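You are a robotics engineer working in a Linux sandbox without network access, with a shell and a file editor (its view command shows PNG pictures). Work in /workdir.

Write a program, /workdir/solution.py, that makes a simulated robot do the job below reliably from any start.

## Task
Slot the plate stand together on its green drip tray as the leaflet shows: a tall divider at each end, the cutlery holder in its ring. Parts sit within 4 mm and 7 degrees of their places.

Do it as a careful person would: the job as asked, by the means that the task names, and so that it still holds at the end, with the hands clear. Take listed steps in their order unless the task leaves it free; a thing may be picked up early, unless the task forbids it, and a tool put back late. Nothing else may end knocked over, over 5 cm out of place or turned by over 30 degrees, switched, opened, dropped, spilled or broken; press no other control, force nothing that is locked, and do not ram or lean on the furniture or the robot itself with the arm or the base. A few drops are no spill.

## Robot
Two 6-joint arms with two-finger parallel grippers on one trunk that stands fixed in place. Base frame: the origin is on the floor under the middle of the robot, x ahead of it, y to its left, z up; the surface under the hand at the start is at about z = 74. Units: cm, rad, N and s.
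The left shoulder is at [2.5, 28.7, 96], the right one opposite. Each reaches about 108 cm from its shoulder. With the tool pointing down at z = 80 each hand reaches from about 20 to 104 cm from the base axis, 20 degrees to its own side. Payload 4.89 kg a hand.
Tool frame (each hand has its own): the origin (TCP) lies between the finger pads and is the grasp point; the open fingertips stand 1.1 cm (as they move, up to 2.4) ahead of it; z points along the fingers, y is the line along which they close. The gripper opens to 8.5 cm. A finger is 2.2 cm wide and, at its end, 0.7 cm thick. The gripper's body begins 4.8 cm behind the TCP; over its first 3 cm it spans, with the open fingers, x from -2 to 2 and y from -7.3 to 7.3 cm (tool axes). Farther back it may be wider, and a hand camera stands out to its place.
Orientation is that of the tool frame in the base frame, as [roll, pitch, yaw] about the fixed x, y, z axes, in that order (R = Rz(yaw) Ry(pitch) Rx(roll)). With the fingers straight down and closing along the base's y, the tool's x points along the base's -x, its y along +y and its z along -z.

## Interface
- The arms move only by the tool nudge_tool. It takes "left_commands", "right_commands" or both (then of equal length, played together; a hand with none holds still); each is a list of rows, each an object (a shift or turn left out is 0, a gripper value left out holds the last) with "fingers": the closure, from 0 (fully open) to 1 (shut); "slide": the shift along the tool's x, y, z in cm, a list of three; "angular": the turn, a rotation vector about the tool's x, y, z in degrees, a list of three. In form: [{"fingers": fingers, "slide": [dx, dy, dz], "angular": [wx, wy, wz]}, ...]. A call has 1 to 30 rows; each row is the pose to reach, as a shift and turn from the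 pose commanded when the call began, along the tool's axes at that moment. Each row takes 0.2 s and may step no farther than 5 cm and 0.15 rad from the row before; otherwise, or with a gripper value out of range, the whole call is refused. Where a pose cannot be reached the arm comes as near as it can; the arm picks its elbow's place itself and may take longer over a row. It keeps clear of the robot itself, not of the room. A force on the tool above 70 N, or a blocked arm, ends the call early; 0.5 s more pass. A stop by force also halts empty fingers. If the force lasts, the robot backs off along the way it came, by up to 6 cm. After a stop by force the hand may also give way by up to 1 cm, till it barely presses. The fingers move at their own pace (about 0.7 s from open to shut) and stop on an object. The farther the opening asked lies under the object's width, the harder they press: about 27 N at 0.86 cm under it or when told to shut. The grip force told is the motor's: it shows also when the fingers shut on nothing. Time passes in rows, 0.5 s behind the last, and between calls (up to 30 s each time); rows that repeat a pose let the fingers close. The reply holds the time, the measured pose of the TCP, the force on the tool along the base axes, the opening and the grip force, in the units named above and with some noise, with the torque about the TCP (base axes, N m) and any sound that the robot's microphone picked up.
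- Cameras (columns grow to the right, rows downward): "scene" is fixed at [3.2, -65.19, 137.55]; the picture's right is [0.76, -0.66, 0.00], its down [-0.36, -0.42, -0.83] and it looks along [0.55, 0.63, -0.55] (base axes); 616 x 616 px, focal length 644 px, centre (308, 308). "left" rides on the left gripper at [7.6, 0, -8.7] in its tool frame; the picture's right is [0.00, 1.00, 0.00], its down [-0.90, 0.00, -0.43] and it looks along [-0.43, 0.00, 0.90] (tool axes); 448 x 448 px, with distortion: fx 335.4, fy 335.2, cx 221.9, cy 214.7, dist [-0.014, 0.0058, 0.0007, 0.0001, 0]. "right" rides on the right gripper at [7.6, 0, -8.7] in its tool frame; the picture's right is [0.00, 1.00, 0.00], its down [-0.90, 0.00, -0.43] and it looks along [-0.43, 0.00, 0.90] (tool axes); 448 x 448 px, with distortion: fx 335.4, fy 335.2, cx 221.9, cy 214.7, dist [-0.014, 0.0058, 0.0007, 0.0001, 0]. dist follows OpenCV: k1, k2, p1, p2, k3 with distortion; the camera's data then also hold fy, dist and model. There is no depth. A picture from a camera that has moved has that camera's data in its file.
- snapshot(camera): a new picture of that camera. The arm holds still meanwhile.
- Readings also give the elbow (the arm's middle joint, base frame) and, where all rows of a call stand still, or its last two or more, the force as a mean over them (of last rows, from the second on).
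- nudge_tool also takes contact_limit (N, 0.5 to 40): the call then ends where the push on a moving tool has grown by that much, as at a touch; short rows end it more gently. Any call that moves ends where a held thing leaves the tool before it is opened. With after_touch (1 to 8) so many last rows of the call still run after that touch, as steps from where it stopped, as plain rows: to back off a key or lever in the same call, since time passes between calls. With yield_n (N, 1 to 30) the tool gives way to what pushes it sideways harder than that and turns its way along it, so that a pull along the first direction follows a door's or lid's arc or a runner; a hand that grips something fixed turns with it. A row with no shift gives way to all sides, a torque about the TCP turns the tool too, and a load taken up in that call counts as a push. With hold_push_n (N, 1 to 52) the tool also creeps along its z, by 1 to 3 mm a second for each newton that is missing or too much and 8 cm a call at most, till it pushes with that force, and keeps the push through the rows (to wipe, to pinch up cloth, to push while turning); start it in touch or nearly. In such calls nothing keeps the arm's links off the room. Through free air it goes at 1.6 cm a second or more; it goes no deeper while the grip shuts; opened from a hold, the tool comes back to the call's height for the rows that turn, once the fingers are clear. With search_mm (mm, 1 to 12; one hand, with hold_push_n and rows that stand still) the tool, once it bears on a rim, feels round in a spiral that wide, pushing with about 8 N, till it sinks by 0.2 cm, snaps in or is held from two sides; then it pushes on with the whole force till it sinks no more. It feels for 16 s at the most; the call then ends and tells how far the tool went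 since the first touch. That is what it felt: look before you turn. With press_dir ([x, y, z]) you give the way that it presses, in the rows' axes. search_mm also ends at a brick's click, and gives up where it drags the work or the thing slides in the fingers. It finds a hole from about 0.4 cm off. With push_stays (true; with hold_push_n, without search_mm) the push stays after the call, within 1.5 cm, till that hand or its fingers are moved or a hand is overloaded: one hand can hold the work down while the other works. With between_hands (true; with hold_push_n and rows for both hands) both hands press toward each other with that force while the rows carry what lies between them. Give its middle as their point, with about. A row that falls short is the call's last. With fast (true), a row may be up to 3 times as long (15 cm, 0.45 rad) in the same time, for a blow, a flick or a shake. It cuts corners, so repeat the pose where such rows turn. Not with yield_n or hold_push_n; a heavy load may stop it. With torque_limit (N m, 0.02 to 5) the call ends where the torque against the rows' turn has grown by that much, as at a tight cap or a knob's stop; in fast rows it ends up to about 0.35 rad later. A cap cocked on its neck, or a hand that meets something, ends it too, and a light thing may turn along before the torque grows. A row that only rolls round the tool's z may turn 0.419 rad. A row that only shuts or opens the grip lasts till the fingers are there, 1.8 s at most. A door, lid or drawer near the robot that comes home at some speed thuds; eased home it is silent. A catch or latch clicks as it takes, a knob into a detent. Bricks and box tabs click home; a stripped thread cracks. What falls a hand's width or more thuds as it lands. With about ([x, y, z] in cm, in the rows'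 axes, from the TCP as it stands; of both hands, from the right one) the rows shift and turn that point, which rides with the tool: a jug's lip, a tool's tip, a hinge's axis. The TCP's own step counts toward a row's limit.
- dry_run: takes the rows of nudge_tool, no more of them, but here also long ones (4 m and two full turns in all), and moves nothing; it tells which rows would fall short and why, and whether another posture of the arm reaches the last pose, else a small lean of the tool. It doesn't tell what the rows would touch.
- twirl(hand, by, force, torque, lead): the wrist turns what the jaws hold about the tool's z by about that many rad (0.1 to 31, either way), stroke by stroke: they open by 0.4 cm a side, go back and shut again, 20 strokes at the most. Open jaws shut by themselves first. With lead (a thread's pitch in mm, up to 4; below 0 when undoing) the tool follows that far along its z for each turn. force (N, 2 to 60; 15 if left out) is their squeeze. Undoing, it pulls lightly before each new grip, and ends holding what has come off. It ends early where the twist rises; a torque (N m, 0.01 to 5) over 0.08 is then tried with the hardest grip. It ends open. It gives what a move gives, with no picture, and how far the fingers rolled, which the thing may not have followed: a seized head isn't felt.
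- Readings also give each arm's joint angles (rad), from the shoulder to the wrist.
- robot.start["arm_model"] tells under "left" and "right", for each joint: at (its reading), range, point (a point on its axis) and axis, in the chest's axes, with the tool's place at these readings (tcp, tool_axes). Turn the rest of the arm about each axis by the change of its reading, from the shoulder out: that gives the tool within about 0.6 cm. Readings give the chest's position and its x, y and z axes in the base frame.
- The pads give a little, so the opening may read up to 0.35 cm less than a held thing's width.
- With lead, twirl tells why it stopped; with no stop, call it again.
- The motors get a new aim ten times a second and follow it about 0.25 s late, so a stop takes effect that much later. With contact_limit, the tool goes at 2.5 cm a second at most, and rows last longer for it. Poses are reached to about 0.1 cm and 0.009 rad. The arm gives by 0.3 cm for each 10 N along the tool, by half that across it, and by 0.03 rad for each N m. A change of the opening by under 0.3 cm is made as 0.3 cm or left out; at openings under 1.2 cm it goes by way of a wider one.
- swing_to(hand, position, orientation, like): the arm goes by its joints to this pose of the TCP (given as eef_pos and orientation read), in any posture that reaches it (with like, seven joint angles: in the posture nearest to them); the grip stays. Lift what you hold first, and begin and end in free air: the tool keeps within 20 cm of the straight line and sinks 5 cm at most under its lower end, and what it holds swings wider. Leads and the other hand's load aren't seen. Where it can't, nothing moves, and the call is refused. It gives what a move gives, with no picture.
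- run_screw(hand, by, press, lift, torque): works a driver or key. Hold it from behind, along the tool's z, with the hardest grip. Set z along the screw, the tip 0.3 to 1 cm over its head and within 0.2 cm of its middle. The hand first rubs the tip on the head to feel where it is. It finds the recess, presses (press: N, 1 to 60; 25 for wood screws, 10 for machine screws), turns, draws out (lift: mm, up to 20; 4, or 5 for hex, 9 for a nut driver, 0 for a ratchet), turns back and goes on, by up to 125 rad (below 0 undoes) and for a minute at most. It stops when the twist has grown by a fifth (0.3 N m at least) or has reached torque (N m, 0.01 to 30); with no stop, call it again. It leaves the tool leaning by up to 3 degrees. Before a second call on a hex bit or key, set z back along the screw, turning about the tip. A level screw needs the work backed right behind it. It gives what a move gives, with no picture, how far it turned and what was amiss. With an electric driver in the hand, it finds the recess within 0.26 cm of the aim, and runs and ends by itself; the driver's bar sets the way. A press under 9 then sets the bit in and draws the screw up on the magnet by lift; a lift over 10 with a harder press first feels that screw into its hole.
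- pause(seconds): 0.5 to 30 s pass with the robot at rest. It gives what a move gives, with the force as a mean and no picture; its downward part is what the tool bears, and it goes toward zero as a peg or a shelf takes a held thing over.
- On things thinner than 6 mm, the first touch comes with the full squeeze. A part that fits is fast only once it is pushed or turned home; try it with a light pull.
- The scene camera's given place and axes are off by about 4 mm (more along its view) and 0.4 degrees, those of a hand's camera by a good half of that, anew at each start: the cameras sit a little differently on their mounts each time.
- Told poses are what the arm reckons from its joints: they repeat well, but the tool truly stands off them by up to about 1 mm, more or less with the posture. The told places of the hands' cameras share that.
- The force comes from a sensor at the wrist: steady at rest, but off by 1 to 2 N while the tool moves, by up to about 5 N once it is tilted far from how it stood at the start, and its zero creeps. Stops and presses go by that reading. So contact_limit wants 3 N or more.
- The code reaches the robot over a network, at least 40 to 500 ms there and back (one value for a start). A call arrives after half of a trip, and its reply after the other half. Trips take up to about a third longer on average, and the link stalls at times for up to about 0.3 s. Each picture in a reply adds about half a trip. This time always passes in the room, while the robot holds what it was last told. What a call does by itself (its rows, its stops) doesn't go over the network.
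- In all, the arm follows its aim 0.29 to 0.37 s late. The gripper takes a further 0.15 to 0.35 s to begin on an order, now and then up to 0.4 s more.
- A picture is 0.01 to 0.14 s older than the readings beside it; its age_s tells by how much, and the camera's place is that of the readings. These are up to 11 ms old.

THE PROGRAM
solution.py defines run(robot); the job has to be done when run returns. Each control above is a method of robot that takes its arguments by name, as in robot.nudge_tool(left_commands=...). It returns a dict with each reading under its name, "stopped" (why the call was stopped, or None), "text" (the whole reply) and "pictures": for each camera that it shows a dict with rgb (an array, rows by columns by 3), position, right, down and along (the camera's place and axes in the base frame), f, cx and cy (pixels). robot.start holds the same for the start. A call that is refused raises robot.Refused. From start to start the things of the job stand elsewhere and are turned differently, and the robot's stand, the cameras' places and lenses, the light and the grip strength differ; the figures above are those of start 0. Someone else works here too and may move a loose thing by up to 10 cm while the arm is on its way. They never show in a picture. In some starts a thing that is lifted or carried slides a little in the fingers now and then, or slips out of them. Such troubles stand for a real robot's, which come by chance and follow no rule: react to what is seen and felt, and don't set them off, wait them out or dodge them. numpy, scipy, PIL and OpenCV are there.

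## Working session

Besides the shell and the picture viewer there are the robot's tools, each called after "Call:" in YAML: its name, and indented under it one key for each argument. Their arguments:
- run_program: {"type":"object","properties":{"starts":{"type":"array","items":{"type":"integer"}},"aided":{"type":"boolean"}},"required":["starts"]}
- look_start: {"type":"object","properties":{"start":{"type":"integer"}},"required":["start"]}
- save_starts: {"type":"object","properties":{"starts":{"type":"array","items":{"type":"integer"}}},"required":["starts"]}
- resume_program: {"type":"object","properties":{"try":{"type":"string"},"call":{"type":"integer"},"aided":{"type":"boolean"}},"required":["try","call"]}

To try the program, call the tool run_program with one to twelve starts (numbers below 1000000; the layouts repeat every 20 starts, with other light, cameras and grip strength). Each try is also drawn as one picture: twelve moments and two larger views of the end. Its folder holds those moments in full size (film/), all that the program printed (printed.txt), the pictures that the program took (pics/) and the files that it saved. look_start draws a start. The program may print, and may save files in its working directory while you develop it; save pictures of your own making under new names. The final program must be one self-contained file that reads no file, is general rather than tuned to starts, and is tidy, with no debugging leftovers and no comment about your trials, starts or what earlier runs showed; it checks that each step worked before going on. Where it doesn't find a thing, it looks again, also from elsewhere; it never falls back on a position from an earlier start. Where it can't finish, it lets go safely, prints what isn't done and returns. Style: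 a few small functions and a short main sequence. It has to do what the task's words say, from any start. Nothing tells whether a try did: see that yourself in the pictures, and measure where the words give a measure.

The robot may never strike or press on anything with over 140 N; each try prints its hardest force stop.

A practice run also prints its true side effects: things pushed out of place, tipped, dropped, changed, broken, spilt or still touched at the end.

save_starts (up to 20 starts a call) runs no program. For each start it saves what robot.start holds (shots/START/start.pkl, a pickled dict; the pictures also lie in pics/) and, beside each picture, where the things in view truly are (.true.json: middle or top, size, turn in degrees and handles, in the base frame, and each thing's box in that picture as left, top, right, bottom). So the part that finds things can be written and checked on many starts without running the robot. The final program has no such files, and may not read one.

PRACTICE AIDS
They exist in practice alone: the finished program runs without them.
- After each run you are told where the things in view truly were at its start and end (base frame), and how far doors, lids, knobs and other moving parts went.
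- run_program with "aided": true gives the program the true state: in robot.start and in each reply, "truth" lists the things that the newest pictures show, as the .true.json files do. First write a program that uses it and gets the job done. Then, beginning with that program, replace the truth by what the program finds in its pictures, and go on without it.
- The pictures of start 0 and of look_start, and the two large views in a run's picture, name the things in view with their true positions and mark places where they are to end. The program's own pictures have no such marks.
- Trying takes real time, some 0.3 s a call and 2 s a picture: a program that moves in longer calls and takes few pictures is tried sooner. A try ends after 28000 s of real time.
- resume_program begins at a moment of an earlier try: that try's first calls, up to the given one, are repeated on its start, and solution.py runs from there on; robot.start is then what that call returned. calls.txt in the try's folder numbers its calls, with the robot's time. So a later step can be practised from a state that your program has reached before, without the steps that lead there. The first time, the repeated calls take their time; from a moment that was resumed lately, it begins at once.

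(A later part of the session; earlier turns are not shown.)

Call:
run_program:
  starts: [0,1,3,7,20,21,23,24,25,26,33,34]
  aided: true

```text
start 0: the program ran to its end; ended at 244 s after 125 calls; force stops 0; side effects: none; picture: runs/008_start0/film.png
truly, at the start (base frame, cm): slotted rail middle [50.3, -7.0, 77.4], turned -90.0 degrees; slotted rail middle [45.8, -7.0, 77.4], turned -90.0 degrees; low divider middle [61.8, 29.0, 78.9], turned -90.0 degrees; low divider middle [61.8, 26.0, 78.9], turned -90.0 degrees; low divider middle [61.8, 23.0, 78.9], turned -90.0 degrees; low divider middle [61.8, 20.0, 78.9], turned -90.0 degrees; low divider middle [61.8, 17.0, 78.9], turned -90.0 degrees; low divider middle [61.8, 14.0, 78.9], turned -90.0 degrees; tall divider middle [65.8, -29.5, 80.9], turned -90.0 degrees; tall divider middle [65.8, -34.0, 80.9], turned -90.0 degrees; cutlery holder middle [44.5, -34.9, 79.9], turned -4.0 degrees; plate stand board middle [59.8, -7.0, 75.9], turned -90.0 degrees; drip tray middle [63.8, -7.0, 76.1], turned -90.0 degrees; plate stand leaflet middle [95.9, 13.6, 87.3], turned -96.0 degrees
truly, at the end (base frame, cm): slotted rail middle [68.3, -3.4, 77.8], turned -90.0 degrees; slotted rail middle [59.3, -3.4, 77.8], turned -90.0 degrees; low divider middle [63.9, 12.7, 80.6], turned -94.0 degrees; low divider middle [63.8, 1.1, 80.1], turned -90.0 degrees; low divider middle [63.8, -1.9, 80.1], turned -90.0 degrees; low divider middle [63.8, -4.9, 80.1], turned -90.0 degrees; low divider middle [63.8, -7.9, 80.1], turned -90.0 degrees; low divider middle [63.9, -10.9, 80.1], turned -90.0 degrees; tall divider middle [63.8, 7.1, 82.1], turned -90.0 degrees; tall divider middle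 [63.8, -13.8, 82.1], turned -90.0 degrees; cutlery holder middle [63.9, -20.4, 80.3], turned -4.0 degrees; drip tray middle [63.8, -7.0, 76.1], turned -90.0 degrees; plate stand board middle [59.8, -7.0, 75.9], turned -90.0 degrees
 divider [61.8, 26.0, 78.9] rel [ 0.  -0.  -2.4] yaw -90.0 tilt 0 [75.2, 82.7] gap 0.81 t 185.4
    lifted low divider [61.7, 26.1, 92.9] rel [-0.1  0.  -2.4] yaw -90.0 tilt 0 [89.2, 96.7] gap 0.81 t 187.3
    carried low divider [63.8, 1.1, 93.0] rel [ 0.   0.  -2.4] yaw -90.0 tilt 0 [89.3, 96.8] gap 0.81 t 189.8
    lowered low divider [63.8, 1.1, 85.0] rel [-0.  -0.  -2.3] yaw -90.0 tilt 0 [81.2, 88.7] gap 0.81 t 191.4
left go [63.8  1.1 81.4] at [63.8   1.17 82.5 ] f [0.2 0.3 1.7] gap 0.81 26.3 stopped in row 12 (left hand): the force on the tool changed by as muc t 196.0 []
    in low divider [63.8, 1.1, 80.1] rel [ 0.  -0.1 -2.4] yaw -90.0 tilt 0 [76.4, 83.9] gap 0.81 t 196.0
    end low divider [63.8, 1.1, 80.1] rel [  0.1   0.  -15.3] yaw -90.0 tilt 0 [76.4, 83.9] gap 1.61 t 199.5
== low5
    pre low divider [61.8, 29.0, 78.9] rel [ -0.    0.1 -13.1] yaw -90.0 tilt 0 [75.2, 82.7] gap 1.61 t 202.2
    grip low divider [61.8, 29.0, 78.9] rel [ 0.   0.  -3.2] yaw -90.0 tilt 0 [75.2, 82.7] gap 0.81 t 206.9
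    lifted low divider [61.8, 28.9, 93.0] rel [ 0.  -0.  -3.1] yaw -90.0 tilt 0 [89.2, 96.7] gap 0.81 t 208.7
left go [63.8  4.1 96.1] at [63.65  5.66 96.12] f [ 0.4  0.2 -0.2] gap 0.0 21.1 stopped in row 7 (left hand): the held thing left the tool; the comman t 211.1 ['heard: thud']
    SLIP-carry low divider [63.8, 1.1, 80.1] rel [  0.1  -4.6 -16. ] yaw -90.0 tilt 0 [76.4, 83.9] gap 0.0 t 214.0
    cup cutlery holder [44.5, -34.9, 79.9] rel [ -3.1  -0.9 -24.4] yaw -4.0 tilt 0 [75.2, 84.7] gap 1.61 t 219.5
== cup
    pre cutlery holder [44.5, -34.9, 79.9] rel [ -0.    0.1 -12.1] yaw -4.0 tilt 0 [75.2, 84.7] gap 8.51 t 224.0
    grip cutlery holder [44.5, -34.9, 80.0] rel [-0.   0.  -2.7] yaw -4.0 tilt 0 [75.2, 84.7] gap 5.75 t 229.7
    lifted cutlery holder [44.5, -34.9, 86.0] rel [-0.   0.  -2.6] yaw -4.0 tilt 0 [81.2, 90.7] gap 5.75 t 231.1
    carried cutlery holder [63.8, -20.1, 86.0] rel [ 0.   0.  -2.7] yaw -4.0 tilt 0 [81.3, 90.8] gap 5.75 t 233.6
    lowered cutlery holder [63.7, -20.1, 86.0] rel [-0.   0.1 -2.7] yaw -4.0 tilt 0 [81.3, 90.8] gap 5.75 t 235.1
right go [ 63.9 -20.5  82.6] at [ 63.86 -20.43  83.02] f [ 0.4 -0.1  0.1] gap 5.75 26.0 stopped in row 12 (right hand): the force on the tool changed by as mu t 240.2 []
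    in cutlery holder [63.9, -20.4, 80.3] rel [ 0.   0.  -2.7] yaw -4.0 tilt 0 [75.6, 85.1] gap 5.75 t 240.2
    end cutlery holder [63.9, -20.4, 80.3] rel [ 0.1 -0.1 -8.3] yaw -4.0 tilt 0 [75.6, 85.1] gap 7.52 t 243.3

start 1: the program ran to its end; ended at 228 s after 127 calls; force stops 0; side effects: none; picture: runs/008_start1/film.png
truly, at the start (base frame, cm): slotted rail middle [60.3, 3.0, 77.4], turned -90.0 degrees; slotted rail middle [55.8, 3.0, 77.4], turned -90.0 degrees; low divider middle [71.8, 39.0, 78.9], turned -90.0 degrees; low divider middle [71.8, 36.0, 78.9], turned -90.0 degrees; low divider middle [71.8, 33.0, 78.9], turned -90.0 degrees; low divider middle [71.8, 30.0, 78.9], turned -90.0 degrees; low divider middle [71.8, 27.0, 78.9], turned -90.0 degrees; low divider middle [71.8, 24.0, 78.9], turned -90.0 degrees; tall divider middle [75.8, -19.5, 80.9], turned -90.0 degrees; tall divider middle [75.8, -24.0, 80.9], turned -90.0 degrees; cutlery holder middle [63.1, -19.7, 79.9], turned 84.0 degrees; plate stand board middle [69.8, 3.0, 75.9], turned -90.0 degrees; drip tray middle [73.8, 3.0, 76.1], turned -90.0 degrees
truly, at the end (base frame, cm): slotted rail middle [78.3, 6.6, 77.8], turned -90.0 degrees; slotted rail middle [69.3, 6.6, 77.8], turned -90.0 degrees; low divider middle [73.8, 14.1, 80.1], turned -90.0 degrees; low divider middle [73.8, 11.2, 80.1], turned -90.0 degrees; low divider middle [73.8, 8.1, 80.1], turned -90.0 degrees; low divider middle [73.8, 5.1, 80.1], turned -90.0 degrees; low divider middle [73.8, 2.2, 80.1], turned -90.0 degrees; low divider middle [73.8, -0.9, 80.1], turned -90.0 degrees; tall divider middle [73.8, 17.1, 82.1], turned -90.0 degrees; tall divider middle [73.8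, -3.9, 82.1], turned -90.0 degrees; cutlery holder middle [73.9, -10.3, 80.3], turned 84.0 degrees; drip tray middle [73.8, 3.0, 76.1], turned -90.0 degrees; plate stand board middle [69.8, 3.0, 75.9], turned -90.0 degrees
 -2.6] yaw -90.0 tilt 0 [89.2, 96.7] gap 0.81 t 172.6
    carried low divider [73.7, 11.0, 92.8] rel [-0.   0.  -2.6] yaw -90.0 tilt 0 [89.1, 96.6] gap 0.81 t 174.9
    lowered low divider [73.8, 11.0, 84.9] rel [-0.  -0.  -2.6] yaw -90.0 tilt 0 [81.2, 88.7] gap 0.81 t 176.4
left go [73.8 11.2 81.4] at [73.84 11.14 82.7 ] f [-0.5  0.2  0.1] gap 0.81 30.1 stopped in row 12 (left hand): the force on the tool changed by as muc t 180.5 []
    in low divider [73.8, 11.1, 80.1] rel [-0.  -0.  -2.6] yaw -90.0 tilt 0 [76.4, 83.9] gap 0.81 t 180.5
    end low divider [73.8, 11.2, 80.1] rel [  0.1   0.1 -15.3] yaw -90.0 tilt 0 [76.4, 83.9] gap 1.61 t 183.9
== low5
    pre low divider [71.8, 39.0, 78.9] rel [  0.2  -0.  -13.2] yaw -90.0 tilt 0 [75.2, 82.7] gap 1.61 t 186.5
    grip low divider [71.8, 39.0, 78.9] rel [ 0.1 -0.  -3.3] yaw -90.0 tilt 0 [75.2, 82.7] gap 0.81 t 191.0
    lifted low divider [71.8, 39.0, 93.0] rel [ 0.1 -0.  -3.2] yaw -90.0 tilt 0 [89.2, 96.8] gap 0.81 t 192.7
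    carried low divider [73.8, 14.1, 92.9] rel [ 0.1  0.  -3.2] yaw -90.0 tilt 0 [89.1, 96.7] gap 0.81 t 194.9
    lowered low divider [73.8, 14.1, 84.8] rel [ 0.1 -0.1 -3.3] yaw -90.0 tilt 0 [81.1, 88.6] gap 0.81 t 196.4
    in low divider [73.9, 14.1, 83.1] rel [ 0.2 -0.1 -3.3] yaw -90.0 tilt 0 [79.3, 86.9] gap 0.81 t 199.2
    end low divider [73.8, 14.1, 80.1] rel [  0.1  -0.1 -16. ] yaw -90.0 tilt 0 [76.4, 83.9] gap 1.61 t 202.2
    cup cutlery holder [63.1, -19.7, 79.9] rel [  5.4   4.3 -24.4] yaw 84.0 tilt 0 [75.2, 84.7] gap 1.61 t 206.9
== cup
    pre cutlery holder [63.1, -19.7, 79.9] rel [ -0.1  -0.1 -12.1] yaw 84.0 tilt 0 [75.2, 84.7] gap 8.53 t 210.7
    grip cutlery holder [63.2, -19.7, 80.0] rel [ 0.  -0.  -2.6] yaw 84.0 tilt 0 [75.2, 84.7] gap 5.77 t 216.0
    lifted cutlery holder [63.1, -19.7, 85.9] rel [-0.1 -0.  -2.7] yaw 84.0 tilt 0 [81.2, 90.7] gap 5.77 t 217.3
    carried cutlery holder [73.9, -10.3, 86.0] rel [-0.  -0.  -2.6] yaw 84.0 tilt 0 [81.2, 90.7] gap 5.77 t 219.0
    lowered cutlery holder [73.9, -10.3, 86.0] rel [-0.   0.  -2.6] yaw 84.0 tilt 0 [81.2, 90.7] gap 5.77 t 220.3
right go [ 73.7 -10.3  82.6] at [ 73.87 -10.28  83.  ] f [0.2 0.1 0.3] gap 5.77 30.7 stopped in row 12 (right hand): the force on the tool changed by as mu t 224.8 []
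    in cutlery holder [73.9, -10.3, 80.3] rel [ 0.  -0.  -2.7] yaw 84.0 tilt 0 [75.6, 85.1] gap 5.77 t 224.8
    end cutlery holder [73.9, -10.3, 80.3] rel [ 0.2  0.  -8.3] yaw 84.0 tilt 0 [75.6, 85.1] gap 7.49 t 227.8

start 3: the program ran to its end; ended at 224 s after 127 calls; force stops 0; side effects: none; picture: runs/008_start3/film.png
truly, at the start (base frame, cm): slotted rail middle [55.3, -7.0, 77.4], turned -90.0 degrees; slotted rail middle [50.8, -7.0, 77.4], turned -90.0 degrees; low divider middle [66.8, 29.0, 78.9], turned -90.0 degrees; low divider middle [66.8, 26.0, 78.9], turned -90.0 degrees; low divider middle [66.8, 23.0, 78.9], turned -90.0 degrees; low divider middle [66.8, 20.0, 78.9], turned -90.0 degrees; low divider middle [66.8, 17.0, 78.9], turned -90.0 degrees; low divider middle [66.8, 14.0, 78.9], turned -90.0 degrees; tall divider middle [70.8, -29.5, 80.9], turned -90.0 degrees; tall divider middle [70.8, -34.0, 80.9], turned -90.0 degrees; cutlery holder middle [50.2, -36.7, 79.9], turned 149.0 degrees; plate stand leaflet middle [100.8, 16.1, 87.3], turned -104.0 degrees; plate stand board middle [64.8, -7.0, 75.9], turned -90.0 degrees; drip tray middle [68.8, -7.0, 76.1], turned -90.0 degrees
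truly, at the end (base frame, cm): slotted rail middle [73.4, -3.4, 77.8], turned -90.0 degrees; slotted rail middle [64.4, -3.4, 77.8], turned -90.0 degrees; low divider middle [68.9, 4.1, 80.1], turned -90.0 degrees; low divider middle [68.8, 1.1, 80.1], turned -90.0 degrees; low divider middle [68.8, -1.9, 80.1], turned -90.0 degrees; low divider middle [68.8, -4.9, 80.1], turned -90.0 degrees; low divider middle [68.8, -7.9, 80.1], turned -90.0 degrees; low divider middle [68.9, -10.9, 80.1], turned -90.0 degrees; tall divider middle [68.8, 7.1, 82.1], turned -90.0 degrees; tall divider middle [68.8, -13.9, 82.1], turned -90.0 degrees; cutlery holder middle [68.9, -20.3, 80.3], turned 149.0 degrees; drip tray middle [68.8, -7.0, 76.1], turned -90.0 degrees; plate stand board middle [64.8, -7.0, 75.9], turned -90.0 degrees
rel [ 0.1 -0.  -2.4] yaw -90.0 tilt 0 [89.2, 96.7] gap 0.8 t 167.9
    carried low divider [68.8, 1.0, 92.9] rel [ 0.  -0.1 -2.5] yaw -90.0 tilt 0 [89.2, 96.7] gap 0.8 t 170.1
    lowered low divider [68.8, 1.1, 85.0] rel [ 0.1 -0.  -2.4] yaw -90.0 tilt 0 [81.2, 88.7] gap 0.8 t 171.6
left go [68.8  1.1 81.4] at [68.77  1.11 82.55] f [ 0.   0.1 -0.2] gap 0.8 24.1 stopped in row 12 (left hand): the force on the tool changed by as muc t 175.8 []
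    in low divider [68.8, 1.1, 80.1] rel [ 0.  -0.  -2.5] yaw -90.0 tilt 0 [76.4, 83.9] gap 0.8 t 175.8
    end low divider [68.8, 1.1, 80.1] rel [ -0.   -0.  -15.3] yaw -90.0 tilt 0 [76.4, 83.9] gap 1.6 t 178.7
== low5
    pre low divider [66.8, 29.0, 78.9] rel [  0.  -0. -13.] yaw -90.0 tilt 0 [75.2, 82.7] gap 1.6 t 181.2
    grip low divider [66.8, 29.0, 78.9] rel [ 0.   0.  -3.2] yaw -90.0 tilt 0 [75.2, 82.7] gap 0.8 t 185.4
    lifted low divider [66.8, 28.9, 92.9] rel [ 0.  -0.1 -3.2] yaw -90.0 tilt 0 [89.2, 96.7] gap 0.8 t 187.0
    carried low divider [68.8, 4.0, 93.0] rel [ 0.  -0.1 -3.1] yaw -90.0 tilt 0 [89.2, 96.7] gap 0.8 t 189.2
    lowered low divider [68.8, 4.0, 84.9] rel [ 0.  -0.1 -3.1] yaw -90.0 tilt 0 [81.1, 88.6] gap 0.8 t 190.8
    in low divider [68.8, 4.1, 83.1] rel [ 0.  -0.1 -3.2] yaw -90.0 tilt 0 [79.4, 86.9] gap 0.8 t 193.5
    end low divider [68.9, 4.1, 80.1] rel [  0.1   0.  -16.1] yaw -90.0 tilt 0 [76.4, 83.9] gap 1.6 t 196.4
    cup cutlery holder [50.2, -36.7, 79.9] rel [ -2.5  -2.6 -24.3] yaw 149.0 tilt 0 [75.2, 84.7] gap 1.6 t 200.9
== cup
    pre cutlery holder [50.2, -36.7, 79.9] rel [ -0.    0.1 -12. ] yaw 149.0 tilt 0 [75.2, 84.7] gap 8.52 t 204.7
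    grip cutlery holder [50.2, -36.7, 79.9] rel [ 0.   0.1 -2.7] yaw 149.0 tilt 0 [75.2, 84.7] gap 5.72 t 209.7
    lifted cutlery holder [50.2, -36.7, 86.0] rel [ 0.   0.1 -2.6] yaw 149.0 tilt 0 [81.2, 90.7] gap 5.72 t 211.1
    carried cutlery holder [68.7, -20.4, 85.9] rel [-0.   0.1 -2.6] yaw 149.0 tilt 0 [81.1, 90.6] gap 5.72 t 214.2
    lowered cutlery holder [68.7, -20.3, 85.9] rel [-0.   0.2 -2.6] yaw 149.0 tilt 0 [81.1, 90.6] gap 5.72 t 216.3
right go [ 68.9 -20.3  82.6] at [ 68.88 -20.41  82.97] f [ 0.1 -0.6  1.4] gap 5.72 23.6 stopped in row 12 (right hand): the force on the tool changed by as mu t 220.8 []
    in cutlery holder [68.9, -20.3, 80.3] rel [ 0.   0.1 -2.7] yaw 149.0 tilt 0 [75.6, 85.1] gap 5.72 t 220.8
    end cutlery holder [68.9, -20.3, 80.3] rel [ 0.1  0.  -8.3] yaw 149.0 tilt 0 [75.6, 85.1] gap 7.56 t 223.7

start 7: the program ran to its end; ended at 248 s after 132 calls; force stops 0; side effects: none; picture: runs/008_start7/film.png
truly, at the start (base frame, cm): slotted rail middle [55.3, -17.0, 77.4], turned -90.0 degrees; slotted rail middle [50.8, -17.0, 77.4], turned -90.0 degrees; low divider middle [66.8, 19.0, 78.9], turned -90.0 degrees; low divider middle [66.8, 16.0, 78.9], turned -90.0 degrees; low divider middle [66.8, 13.0, 78.9], turned -90.0 degrees; low divider middle [66.8, 10.0, 78.9], turned -90.0 degrees; low divider middle [66.8, 7.0, 78.9], turned -90.0 degrees; low divider middle [66.8, 4.0, 78.9], turned -90.0 degrees; tall divider middle [70.8, -39.5, 80.9], turned -90.0 degrees; tall divider middle [70.8, -44.0, 80.9], turned -90.0 degrees; cutlery holder middle [52.9, -44.9, 79.9], turned -14.0 degrees; plate stand board middle [64.8, -17.0, 75.9], turned -90.0 degrees; drip tray middle [68.8, -17.0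, 76.1], turned -90.0 degrees
truly, at the end (base frame, cm): slotted rail middle [73.3, -13.4, 77.8], turned -90.0 degrees; slotted rail middle [64.3, -13.4, 77.8], turned -90.0 degrees; low divider middle [68.8, -5.9, 80.1], turned -90.0 degrees; low divider middle [68.8, -8.9, 80.1], turned -90.0 degrees; low divider middle [68.8, -12.0, 80.1], turned -90.0 degrees; low divider middle [68.8, -14.9, 80.1], turned -90.0 degrees; low divider middle [68.8, -18.0, 80.1], turned -90.0 degrees; low divider middle [68.8, -20.9, 80.1], turned -90.0 degrees; tall divider middle [68.8, -2.9, 82.1], turned -90.0 degrees; tall divider middle [68.9, -24.0, 82.1], turned -90.0 degrees; cutlery holder middle [68.7, -30.3, 80.3], turned -13.0 degrees; drip tray middle [68.8, -17.0, 76.1], turned -90.0 degrees; plate stand board middle [64.8, -17.0, 75.9], turned -90.0 degrees
2.5] yaw -90.0 tilt 0 [89.3, 96.8] gap 0.79 t 187.9
    carried low divider [68.7, -8.9, 92.9] rel [-0.1  0.  -2.4] yaw -90.0 tilt 0 [89.2, 96.7] gap 0.79 t 190.2
    lowered low divider [68.8, -8.9, 85.0] rel [-0.   0.  -2.4] yaw -90.0 tilt 0 [81.2, 88.7] gap 0.79 t 191.8
left go [68.8 -8.9 81.4] at [68.82 -8.93 82.57] f [-0.7 -0.7  2.2] gap 0.79 20.8 stopped in row 12 (left hand): the force on the tool changed by as muc t 196.1 []
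    in low divider [68.8, -8.9, 80.1] rel [-0.   0.  -2.5] yaw -90.0 tilt 0 [76.4, 83.9] gap 0.79 t 196.1
    end low divider [68.8, -8.9, 80.1] rel [  0.   -0.  -15.3] yaw -90.0 tilt 0 [76.4, 83.9] gap 1.6 t 199.3
== low5
    pre low divider [66.8, 19.0, 78.9] rel [  0.1  -0.1 -13.1] yaw -90.0 tilt 0 [75.2, 82.7] gap 1.6 t 201.8
    grip low divider [66.8, 19.0, 78.9] rel [ 0.  -0.  -3.2] yaw -90.0 tilt 0 [75.2, 82.7] gap 0.79 t 206.7
    lifted low divider [66.8, 19.0, 93.0] rel [ 0.1 -0.  -3.1] yaw -90.0 tilt 0 [89.2, 96.7] gap 0.79 t 208.4
    carried low divider [68.8, -5.8, 92.9] rel [-0.   0.  -3.2] yaw -90.0 tilt 0 [89.2, 96.7] gap 0.79 t 211.6
    lowered low divider [68.8, -5.9, 84.9] rel [ 0.   0.  -3.2] yaw -90.0 tilt 0 [81.2, 88.7] gap 0.79 t 214.0
    in low divider [68.8, -5.9, 83.1] rel [ 0.   0.  -3.1] yaw -90.0 tilt 0 [79.4, 86.9] gap 0.79 t 216.8
    end low divider [68.8, -5.9, 80.1] rel [  0.  -0. -16.] yaw -90.0 tilt 0 [76.4, 83.9] gap 1.6 t 220.3
    cup cutlery holder [52.9, -44.9, 79.9] rel [  0.1  -0.9 -24.4] yaw -14.0 tilt 0 [75.2, 84.7] gap 1.63 t 224.9
== cup
    pre cutlery holder [52.9, -44.9, 79.9] rel [ -0.1  -0.  -12.1] yaw -14.0 tilt 0 [75.2, 84.7] gap 8.52 t 228.9
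    grip cutlery holder [52.9, -44.9, 80.0] rel [-0.1  0.  -2.7] yaw -14.0 tilt 0 [75.2, 84.7] gap 5.71 t 234.1
    lifted cutlery holder [53.0, -45.0, 86.0] rel [ 0.  -0.1 -2.7] yaw -14.0 tilt 0 [81.2, 90.7] gap 5.71 t 235.4
    carried cutlery holder [68.9, -30.4, 86.0] rel [-0.  -0.  -2.7] yaw -14.0 tilt 0 [81.2, 90.7] gap 5.71 t 238.5
    lowered cutlery holder [68.9, -30.4, 85.9] rel [ 0.  -0.1 -2.8] yaw -14.0 tilt 0 [81.2, 90.7] gap 5.71 t 240.7
right go [ 68.7 -30.2  82.6] at [ 68.75 -30.24  83.05] f [0.2 0.1 0.1] gap 5.71 20.7 stopped in row 12 (right hand): the force on the tool changed by as mu t 245.3 []
    in cutlery holder [68.7, -30.3, 80.3] rel [-0.  -0.1 -2.8] yaw -13.0 tilt 0 [75.6, 85.1] gap 5.71 t 245.3
    end cutlery holder [68.7, -30.3, 80.3] rel [-0.1 -0.  -8.3] yaw -13.0 tilt 0 [75.6, 85.1] gap 7.56 t 248.1

start 20: the program ran to its end; ended at 221 s after 127 calls; force stops 0; side effects: none; picture: runs/008_start20/film.png
truly, at the start (base frame, cm): slotted rail middle [50.3, -7.0, 77.4], turned -90.0 degrees; slotted rail middle [45.8, -7.0, 77.4], turned -90.0 degrees; low divider middle [61.8, 29.0, 78.9], turned -90.0 degrees; low divider middle [61.8, 26.0, 78.9], turned -90.0 degrees; low divider middle [61.8, 23.0, 78.9], turned -90.0 degrees; low divider middle [61.8, 20.0, 78.9], turned -90.0 degrees; low divider middle [61.8, 17.0, 78.9], turned -90.0 degrees; low divider middle [61.8, 14.0, 78.9], turned -90.0 degrees; tall divider middle [65.8, -29.5, 80.9], turned -90.0 degrees; tall divider middle [65.8, -34.0, 80.9], turned -90.0 degrees; cutlery holder middle [44.5, -34.9, 79.9], turned -4.0 degrees; drip tray middle [63.8, -7.0, 76.1], turned -90.0 degrees; plate stand board middle [59.8, -7.0, 75.9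], turned -90.0 degrees
truly, at the end (base frame, cm): slotted rail middle [68.3, -3.4, 77.8], turned -90.0 degrees; slotted rail middle [59.3, -3.4, 77.8], turned -90.0 degrees; low divider middle [63.8, 4.1, 80.1], turned -90.0 degrees; low divider middle [63.8, 1.1, 80.1], turned -90.0 degrees; low divider middle [63.8, -1.9, 80.1], turned -90.0 degrees; low divider middle [63.8, -4.9, 80.1], turned -90.0 degrees; low divider middle [63.8, -7.9, 80.1], turned -90.0 degrees; low divider middle [63.8, -10.9, 80.1], turned -90.0 degrees; tall divider middle [63.9, 7.1, 82.1], turned -90.0 degrees; tall divider middle [63.9, -13.9, 82.1], turned -90.0 degrees; cutlery holder middle [63.9, -20.3, 80.3], turned -4.0 degrees; drip tray middle [63.8, -7.0, 76.1], turned -90.0 degrees; plate stand board middle [59.8, -7.0, 75.9], turned -90.0 degrees
 93.0] rel [-0.   0.  -2.5] yaw -90.0 tilt 0 [89.3, 96.8] gap 0.8 t 166.7
    carried low divider [63.8, 1.0, 93.0] rel [-0.  -0.  -2.4] yaw -90.0 tilt 0 [89.2, 96.7] gap 0.8 t 169.0
    lowered low divider [63.8, 1.1, 84.9] rel [-0.   0.  -2.5] yaw -90.0 tilt 0 [81.2, 88.6] gap 0.8 t 170.5
left go [63.8  1.1 81.4] at [63.86  1.07 82.57] f [ 0.  -0.5  1.5] gap 0.8 40.4 stopped in row 12 (left hand): the force on the tool changed by as muc t 174.6 []
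    in low divider [63.8, 1.1, 80.1] rel [-0.1  0.  -2.5] yaw -90.0 tilt 0 [76.4, 83.9] gap 0.8 t 174.6
    end low divider [63.8, 1.1, 80.1] rel [  0.   -0.  -15.3] yaw -90.0 tilt 0 [76.4, 83.9] gap 1.55 t 177.7
== low5
    pre low divider [61.8, 29.0, 78.9] rel [  0.1  -0.  -13.1] yaw -90.0 tilt 0 [75.2, 82.7] gap 1.55 t 180.3
    grip low divider [61.8, 29.0, 78.9] rel [ 0.   0.  -3.3] yaw -90.0 tilt 0 [75.2, 82.7] gap 0.8 t 184.4
    lifted low divider [61.8, 29.0, 93.0] rel [ 0.1  0.  -3.2] yaw -90.0 tilt 0 [89.2, 96.8] gap 0.8 t 186.1
    carried low divider [63.8, 4.0, 92.9] rel [ 0.1 -0.  -3.2] yaw -90.0 tilt 0 [89.1, 96.7] gap 0.8 t 188.4
    lowered low divider [63.8, 4.1, 84.9] rel [ 0.1  0.  -3.2] yaw -90.0 tilt 0 [81.2, 88.7] gap 0.8 t 189.8
    in low divider [63.8, 4.1, 83.1] rel [ 0.1  0.  -3.2] yaw -90.0 tilt 0 [79.3, 86.8] gap 0.8 t 192.5
    end low divider [63.8, 4.1, 80.1] rel [  0.1   0.  -16.1] yaw -90.0 tilt 0 [76.4, 83.9] gap 1.6 t 195.4
    cup cutlery holder [44.5, -34.9, 79.9] rel [ -3.2  -0.8 -24.3] yaw -4.0 tilt 0 [75.2, 84.7] gap 1.6 t 200.2
== cup
    pre cutlery holder [44.5, -34.9, 79.9] rel [  0.    0.2 -12.1] yaw -4.0 tilt 0 [75.2, 84.7] gap 8.53 t 204.0
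    grip cutlery holder [44.5, -34.9, 79.9] rel [ 0.   0.2 -2.7] yaw -4.0 tilt 0 [75.2, 84.7] gap 5.8 t 209.0
    lifted cutlery holder [44.5, -34.9, 85.9] rel [ 0.   0.2 -2.6] yaw -4.0 tilt 0 [81.2, 90.7] gap 5.75 t 210.2
    carried cutlery holder [63.7, -20.2, 85.8] rel [-0.   0.2 -2.6] yaw -4.0 tilt 0 [81.1, 90.6] gap 5.75 t 212.7
    lowered cutlery holder [63.7, -20.2, 85.9] rel [-0.   0.2 -2.5] yaw -4.0 tilt 0 [81.1, 90.6] gap 5.75 t 213.9
right go [ 63.9 -20.4  82.6] at [ 63.85 -20.5   82.93] f [0.2 0.3 0.5] gap 5.75 39.5 stopped in row 12 (right hand): the force on the tool changed by as mu t 218.4 []
    in cutlery holder [63.9, -20.3, 80.3] rel [ 0.   0.2 -2.6] yaw -4.0 tilt 0 [75.6, 85.1] gap 5.75 t 218.4
    end cutlery holder [63.9, -20.3, 80.3] rel [ 0.2  0.  -8.3] yaw -4.0 tilt 0 [75.6, 85.1] gap 7.47 t 221.1

start 21: the program ran to its end; ended at 213 s after 127 calls; force stops 0; side effects: none; picture: runs/008_start21/film.png
truly, at the start (base frame, cm): slotted rail middle [60.3, 3.0, 77.4], turned -90.0 degrees; slotted rail middle [55.8, 3.0, 77.4], turned -90.0 degrees; low divider middle [71.8, 39.0, 78.9], turned -90.0 degrees; low divider middle [71.8, 36.0, 78.9], turned -90.0 degrees; low divider middle [71.8, 33.0, 78.9], turned -90.0 degrees; low divider middle [71.8, 30.0, 78.9], turned -90.0 degrees; low divider middle [71.8, 27.0, 78.9], turned -90.0 degrees; low divider middle [71.8, 24.0, 78.9], turned -90.0 degrees; tall divider middle [75.8, -19.5, 80.9], turned -90.0 degrees; tall divider middle [75.8, -24.0, 80.9], turned -90.0 degrees; cutlery holder middle [63.1, -19.7, 79.9], turned 84.0 degrees; plate stand board middle [69.8, 3.0, 75.9], turned -90.0 degrees; drip tray middle [73.8, 3.0, 76.1], turned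 -90.0 degrees
truly, at the end (base frame, cm): slotted rail middle [78.3, 6.6, 77.8], turned -90.0 degrees; slotted rail middle [69.3, 6.6, 77.8], turned -90.0 degrees; low divider middle [73.8, 14.1, 80.1], turned -90.0 degrees; low divider middle [73.9, 11.0, 80.1], turned -90.0 degrees; low divider middle [73.8, 8.1, 80.1], turned -90.0 degrees; low divider middle [73.8, 5.1, 80.1], turned -90.0 degrees; low divider middle [73.8, 2.1, 80.1], turned -90.0 degrees; low divider middle [73.8, -0.9, 80.1], turned -90.0 degrees; tall divider middle [73.8, 17.1, 82.1], turned -90.0 degrees; tall divider middle [73.8, -3.9, 82.1], turned -90.0 degrees; cutlery holder middle [73.8, -10.3, 80.3], turned 84.0 degrees; drip tray middle [73.8, 3.0, 76.1], turned -90.0 degrees; plate stand board middle [69.8, 3.0, 75.9], turned -90.0 degrees
rel [ 0.  -0.  -2.4] yaw -90.0 tilt 0 [89.1, 96.7] gap 0.8 t 161.8
    carried low divider [73.8, 11.1, 93.0] rel [-0.  -0.  -2.4] yaw -90.0 tilt 0 [89.2, 96.7] gap 0.8 t 164.0
    lowered low divider [73.7, 11.2, 85.0] rel [-0.1  0.  -2.4] yaw -90.0 tilt 0 [81.3, 88.8] gap 0.8 t 165.4
left go [73.9 11.  81.4] at [73.93 11.05 84.13] f [-0.4  0.9 -0.8] gap 0.8 34.7 stopped in row 9 (left hand): the force on the tool changed by as much t 168.7 []
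    in low divider [73.9, 11.0, 81.7] rel [-0.  -0.1 -2.4] yaw -90.0 tilt 0 [77.9, 85.5] gap 0.8 t 168.7
    end low divider [73.9, 11.0, 80.1] rel [  0.1  -0.1 -15.3] yaw -90.0 tilt 0 [76.4, 83.9] gap 1.6 t 171.5
== low5
    pre low divider [71.8, 39.0, 78.9] rel [  0.   -0.1 -13.1] yaw -90.0 tilt 0 [75.2, 82.7] gap 1.6 t 173.9
    grip low divider [71.8, 39.0, 78.9] rel [ 0.  -0.  -3.2] yaw -90.0 tilt 0 [75.2, 82.7] gap 0.8 t 178.0
    lifted low divider [71.8, 39.0, 92.9] rel [ 0.  -0.  -3.2] yaw -90.0 tilt 0 [89.2, 96.7] gap 0.8 t 179.6
    carried low divider [73.8, 14.1, 93.0] rel [ 0.  -0.  -3.2] yaw -90.0 tilt 0 [89.2, 96.7] gap 0.8 t 181.8
    lowered low divider [73.8, 14.1, 85.0] rel [ 0.   0.  -3.2] yaw -90.0 tilt 0 [81.2, 88.7] gap 0.8 t 183.2
    in low divider [73.8, 14.1, 83.1] rel [ 0.  -0.  -3.2] yaw -90.0 tilt 0 [79.4, 86.9] gap 0.8 t 185.7
    end low divider [73.8, 14.1, 80.1] rel [  0.  -0. -16.] yaw -90.0 tilt 0 [76.4, 83.9] gap 1.6 t 188.5
    cup cutlery holder [63.1, -19.7, 79.9] rel [  5.5   4.2 -24.3] yaw 84.0 tilt 0 [75.2, 84.7] gap 1.6 t 193.2
== cup
    pre cutlery holder [63.1, -19.7, 79.9] rel [  0.1  -0.1 -12.1] yaw 84.0 tilt 0 [75.2, 84.7] gap 8.51 t 196.9
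    grip cutlery holder [63.1, -19.7, 79.9] rel [ 0.1 -0.1 -2.7] yaw 84.0 tilt 0 [75.2, 84.7] gap 5.78 t 201.6
    lifted cutlery holder [63.1, -19.7, 85.9] rel [ 0.1 -0.1 -2.7] yaw 84.0 tilt 0 [81.2, 90.7] gap 5.78 t 202.8
    carried cutlery holder [73.9, -10.4, 86.0] rel [ 0.1 -0.1 -2.7] yaw 84.0 tilt 0 [81.3, 90.8] gap 5.78 t 204.4
    lowered cutlery holder [73.9, -10.4, 85.9] rel [ 0.1 -0.1 -2.7] yaw 84.0 tilt 0 [81.2, 90.7] gap 5.78 t 205.6
right go [ 73.7 -10.2  82.6] at [ 73.79 -10.19  83.02] f [-0.1  0.   1.4] gap 5.78 34.7 stopped in row 12 (right hand): the force on the tool changed by as mu t 209.9 []
    in cutlery holder [73.8, -10.3, 80.3] rel [ 0.  -0.1 -2.7] yaw 84.0 tilt 0 [75.6, 85.1] gap 5.78 t 209.9
    end cutlery holder [73.8, -10.3, 80.3] rel [ 0.1  0.  -8.3] yaw 84.0 tilt 0 [75.6, 85.1] gap 7.49 t 212.5

start 23: the program ran to its end; ended at 200 s after 127 calls; force stops 0; side effects: none; picture: runs/008_start23/film.png
truly, at the start (base frame, cm): slotted rail middle [55.3, -7.0, 77.4], turned -90.0 degrees; slotted rail middle [50.8, -7.0, 77.4], turned -90.0 degrees; low divider middle [66.8, 29.0, 78.9], turned -90.0 degrees; low divider middle [66.8, 26.0, 78.9], turned -90.0 degrees; low divider middle [66.8, 23.0, 78.9], turned -90.0 degrees; low divider middle [66.8, 20.0, 78.9], turned -90.0 degrees; low divider middle [66.8, 17.0, 78.9], turned -90.0 degrees; low divider middle [66.8, 14.0, 78.9], turned -90.0 degrees; tall divider middle [70.8, -29.5, 80.9], turned -90.0 degrees; tall divider middle [70.8, -34.0, 80.9], turned -90.0 degrees; cutlery holder middle [50.2, -36.7, 79.9], turned 149.0 degrees; drip tray middle [68.8, -7.0, 76.1], turned -90.0 degrees; plate stand board middle [64.8, -7.0, 75.9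], turned -90.0 degrees
truly, at the end (base frame, cm): slotted rail middle [73.3, -3.4, 77.8], turned -90.0 degrees; slotted rail middle [64.3, -3.4, 77.8], turned -90.0 degrees; low divider middle [68.8, 4.1, 80.1], turned -90.0 degrees; low divider middle [68.8, 1.1, 80.1], turned -90.0 degrees; low divider middle [68.8, -1.9, 80.1], turned -90.0 degrees; low divider middle [68.8, -4.9, 80.1], turned -90.0 degrees; low divider middle [68.8, -7.9, 80.1], turned -90.0 degrees; low divider middle [68.8, -10.9, 80.1], turned -90.0 degrees; tall divider middle [68.8, 7.1, 82.1], turned -90.0 degrees; tall divider middle [68.8, -13.9, 82.1], turned -90.0 degrees; cutlery holder middle [68.8, -20.3, 80.3], turned 149.0 degrees; drip tray middle [68.8, -7.0, 76.1], turned -90.0 degrees; plate stand board middle [64.8, -7.0, 75.9], turned -90.0 degrees
 0.  -2.3] yaw -90.0 tilt 0 [89.3, 96.8] gap 0.82 t 149.7
    carried low divider [68.7, 1.1, 93.0] rel [-0.1  0.  -2.4] yaw -90.0 tilt 0 [89.3, 96.8] gap 0.82 t 151.8
    lowered low divider [68.7, 1.1, 85.0] rel [-0.1 -0.  -2.4] yaw -90.0 tilt 0 [81.3, 88.8] gap 0.82 t 153.0
left go [68.9  1.1 81.4] at [68.9   1.12 82.5 ] f [-0.6 -0.5  0.8] gap 0.82 25.0 stopped in row 12 (left hand): the force on the tool changed by as muc t 156.8 []
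    in low divider [68.8, 1.1, 80.1] rel [-0.1 -0.  -2.4] yaw -90.0 tilt 0 [76.4, 83.9] gap 0.82 t 156.8
    end low divider [68.8, 1.1, 80.1] rel [  0.    0.  -15.3] yaw -90.0 tilt 0 [76.4, 83.9] gap 1.6 t 159.5
== low5
    pre low divider [66.8, 29.0, 78.9] rel [  0.   -0.  -13.1] yaw -90.0 tilt 0 [75.2, 82.7] gap 1.6 t 161.8
    grip low divider [66.8, 29.0, 78.9] rel [ 0.  -0.  -3.2] yaw -90.0 tilt 0 [75.2, 82.7] gap 0.82 t 165.5
    lifted low divider [66.8, 29.0, 93.0] rel [ 0.  -0.  -3.1] yaw -90.0 tilt 0 [89.2, 96.7] gap 0.82 t 166.9
    carried low divider [68.9, 4.2, 92.9] rel [ 0.   0.  -3.1] yaw -90.0 tilt 0 [89.1, 96.6] gap 0.82 t 169.8
    lowered low divider [68.9, 4.1, 84.9] rel [ 0.1  0.  -3.1] yaw -90.0 tilt 0 [81.1, 88.6] gap 0.82 t 171.9
    in low divider [68.7, 4.1, 83.1] rel [ 0.   0.  -3.1] yaw -90.0 tilt 0 [79.3, 86.8] gap 0.82 t 174.2
    end low divider [68.8, 4.1, 80.1] rel [  0.   0. -16.] yaw -90.0 tilt 0 [76.4, 83.9] gap 1.6 t 177.1
    cup cutlery holder [50.2, -36.7, 79.9] rel [ -2.4  -2.7 -24.4] yaw 149.0 tilt 0 [75.2, 84.7] gap 1.6 t 181.2
== cup
    pre cutlery holder [50.2, -36.7, 79.9] rel [  0.    0.  -12.2] yaw 149.0 tilt 0 [75.2, 84.7] gap 8.53 t 184.6
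    grip cutlery holder [50.2, -36.7, 80.0] rel [ 0.1  0.  -2.7] yaw 149.0 tilt 0 [75.2, 84.7] gap 5.71 t 188.9
    lifted cutlery holder [50.1, -36.7, 86.0] rel [-0.   0.  -2.7] yaw 149.0 tilt 0 [81.2, 90.7] gap 5.71 t 190.0
    carried cutlery holder [68.8, -20.2, 86.0] rel [ 0.   0.  -2.7] yaw 149.0 tilt 0 [81.2, 90.7] gap 5.71 t 192.2
    lowered cutlery holder [68.8, -20.2, 86.0] rel [ 0.   0.1 -2.7] yaw 149.0 tilt 0 [81.2, 90.7] gap 5.71 t 193.2
right go [ 68.8 -20.4  82.6] at [ 68.76 -20.36  83.05] f [ 0.8 -0.2  0.5] gap 5.71 24.7 stopped in row 12 (right hand): the force on the tool changed by as mu t 197.3 []
    in cutlery holder [68.8, -20.3, 80.4] rel [ 0.   0.1 -2.6] yaw 149.0 tilt 0 [75.6, 85.1] gap 5.71 t 197.3
    end cutlery holder [68.8, -20.3, 80.3] rel [ 0.1  0.1 -8.3] yaw 149.0 tilt 0 [75.6, 85.1] gap 7.55 t 199.6

start 24: the program ran to its end; ended at 231 s after 127 calls; force stops 0; side effects: none; picture: runs/008_start24/film.png
truly, at the start (base frame, cm): slotted rail middle [50.3, -12.0, 77.4], turned -90.0 degrees; slotted rail middle [45.8, -12.0, 77.4], turned -90.0 degrees; low divider middle [61.8, 24.0, 78.9], turned -90.0 degrees; low divider middle [61.8, 21.0, 78.9], turned -90.0 degrees; low divider middle [61.8, 18.0, 78.9], turned -90.0 degrees; low divider middle [61.8, 15.0, 78.9], turned -90.0 degrees; low divider middle [61.8, 12.0, 78.9], turned -90.0 degrees; low divider middle [61.8, 9.0, 78.9], turned -90.0 degrees; tall divider middle [65.8, -34.5, 80.9], turned -90.0 degrees; tall divider middle [65.8, -39.0, 80.9], turned -90.0 degrees; cutlery holder middle [53.7, -46.7, 79.9], turned -126.0 degrees; plate stand board middle [59.8, -12.0, 75.9], turned -90.0 degrees; drip tray middle [63.8,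 -12.0, 76.1], turned -90.0 degrees
truly, at the end (base frame, cm): slotted rail middle [68.3, -8.4, 77.8], turned -90.0 degrees; slotted rail middle [59.3, -8.4, 77.8], turned -90.0 degrees; low divider middle [63.8, -0.9, 80.1], turned -90.0 degrees; low divider middle [63.8, -3.9, 80.1], turned -90.0 degrees; low divider middle [63.9, -7.0, 80.1], turned -90.0 degrees; low divider middle [63.8, -10.0, 80.1], turned -90.0 degrees; low divider middle [63.8, -12.9, 80.1], turned -90.0 degrees; low divider middle [63.8, -15.9, 80.1], turned -90.0 degrees; tall divider middle [63.9, 2.1, 82.1], turned -90.0 degrees; tall divider middle [63.8, -19.0, 82.1], turned -90.0 degrees; cutlery holder middle [63.8, -25.2, 80.3], turned -125.0 degrees; drip tray middle [63.9, -12.0, 76.1], turned -90.0 degrees; plate stand board middle [59.8, -12.0, 75.9], turned -90.0 degrees
yaw -90.0 tilt 0 [89.2, 96.7] gap 0.81 t 173.8
    carried low divider [63.8, -3.9, 92.9] rel [-0.1  0.  -2.5] yaw -90.0 tilt 0 [89.1, 96.7] gap 0.81 t 176.0
    lowered low divider [63.8, -3.8, 84.9] rel [-0.   0.1 -2.5] yaw -90.0 tilt 0 [81.2, 88.7] gap 0.81 t 177.5
left go [63.8 -4.  81.4] at [63.84 -3.97 82.63] f [0.  0.  0.8] gap 0.81 33.2 stopped in row 12 (left hand): the force on the tool changed by as muc t 181.7 []
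    in low divider [63.8, -3.9, 80.1] rel [-0.   0.1 -2.5] yaw -90.0 tilt 0 [76.4, 83.9] gap 0.81 t 181.7
    end low divider [63.8, -3.9, 80.1] rel [  0.    0.  -15.3] yaw -90.0 tilt 0 [76.4, 83.9] gap 1.61 t 184.9
== low5
    pre low divider [61.8, 24.0, 78.9] rel [  0.   -0.  -13.1] yaw -90.0 tilt 0 [75.2, 82.7] gap 1.61 t 187.4
    grip low divider [61.8, 24.0, 78.9] rel [ 0.   0.  -3.2] yaw -90.0 tilt 0 [75.2, 82.7] gap 0.81 t 191.7
    lifted low divider [61.8, 24.1, 93.0] rel [ 0.   0.1 -3.2] yaw -90.0 tilt 0 [89.3, 96.8] gap 0.81 t 193.4
    carried low divider [63.8, -0.9, 92.9] rel [ 0.1  0.1 -3.2] yaw -90.0 tilt 0 [89.2, 96.7] gap 0.81 t 195.7
    lowered low divider [63.8, -0.8, 85.0] rel [ 0.   0.1 -3.1] yaw -90.0 tilt 0 [81.2, 88.7] gap 0.81 t 197.2
    in low divider [63.8, -1.0, 83.2] rel [ 0.   0.  -3.1] yaw -90.0 tilt 0 [79.4, 86.9] gap 0.81 t 200.0
    end low divider [63.8, -0.9, 80.1] rel [  0.  -0. -16.] yaw -90.0 tilt 0 [76.4, 83.9] gap 1.61 t 203.0
    cup cutlery holder [53.7, -46.7, 79.9] rel [  6.   -7.7 -24.2] yaw -126.0 tilt 0 [75.2, 84.7] gap 1.61 t 207.8
== cup
    pre cutlery holder [53.7, -46.7, 79.9] rel [ -0.   0. -12.] yaw -126.0 tilt 0 [75.2, 84.7] gap 8.53 t 211.7
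    grip cutlery holder [53.8, -46.7, 80.0] rel [ 0.1  0.  -2.5] yaw -125.0 tilt 0 [75.2, 84.7] gap 5.72 t 216.8
    lifted cutlery holder [53.8, -46.7, 85.9] rel [ 0.1  0.  -2.5] yaw -125.0 tilt 0 [81.1, 90.7] gap 5.72 t 218.1
    carried cutlery holder [64.0, -25.4, 86.0] rel [ 0.1 -0.  -2.5] yaw -125.0 tilt 0 [81.2, 90.7] gap 5.72 t 221.1
    lowered cutlery holder [64.0, -25.4, 86.0] rel [ 0.1 -0.  -2.5] yaw -125.0 tilt 0 [81.2, 90.8] gap 5.72 t 223.2
right go [ 63.6 -25.2  82.6] at [ 63.77 -25.23  82.88] f [0.2 0.2 1.2] gap 5.72 32.4 stopped in row 12 (right hand): the force on the tool changed by as mu t 227.8 []
    in cutlery holder [63.8, -25.2, 80.4] rel [ 0.   0.  -2.5] yaw -125.0 tilt 0 [75.6, 85.1] gap 5.72 t 227.8
    end cutlery holder [63.8, -25.2, 80.3] rel [ 0.   0.1 -8.3] yaw -125.0 tilt 0 [75.6, 85.1] gap 7.51 t 230.6

start 25: the program ran to its end; ended at 226 s after 127 calls; force stops 0; side effects: none; picture: runs/008_start25/film.png
truly, at the start (base frame, cm): slotted rail middle [55.3, -7.0, 77.4], turned -90.0 degrees; slotted rail middle [50.8, -7.0, 77.4], turned -90.0 degrees; low divider middle [66.8, 29.0, 78.9], turned -90.0 degrees; low divider middle [66.8, 26.0, 78.9], turned -90.0 degrees; low divider middle [66.8, 23.0, 78.9], turned -90.0 degrees; low divider middle [66.8, 20.0, 78.9], turned -90.0 degrees; low divider middle [66.8, 17.0, 78.9], turned -90.0 degrees; low divider middle [66.8, 14.0, 78.9], turned -90.0 degrees; tall divider middle [70.8, -29.5, 80.9], turned -90.0 degrees; tall divider middle [70.8, -34.0, 80.9], turned -90.0 degrees; cutlery holder middle [51.9, -38.0, 79.9], turned -170.0 degrees; drip tray middle [68.8, -7.0, 76.1], turned -90.0 degrees; plate stand board middle [64.8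, -7.0, 75.9], turned -90.0 degrees
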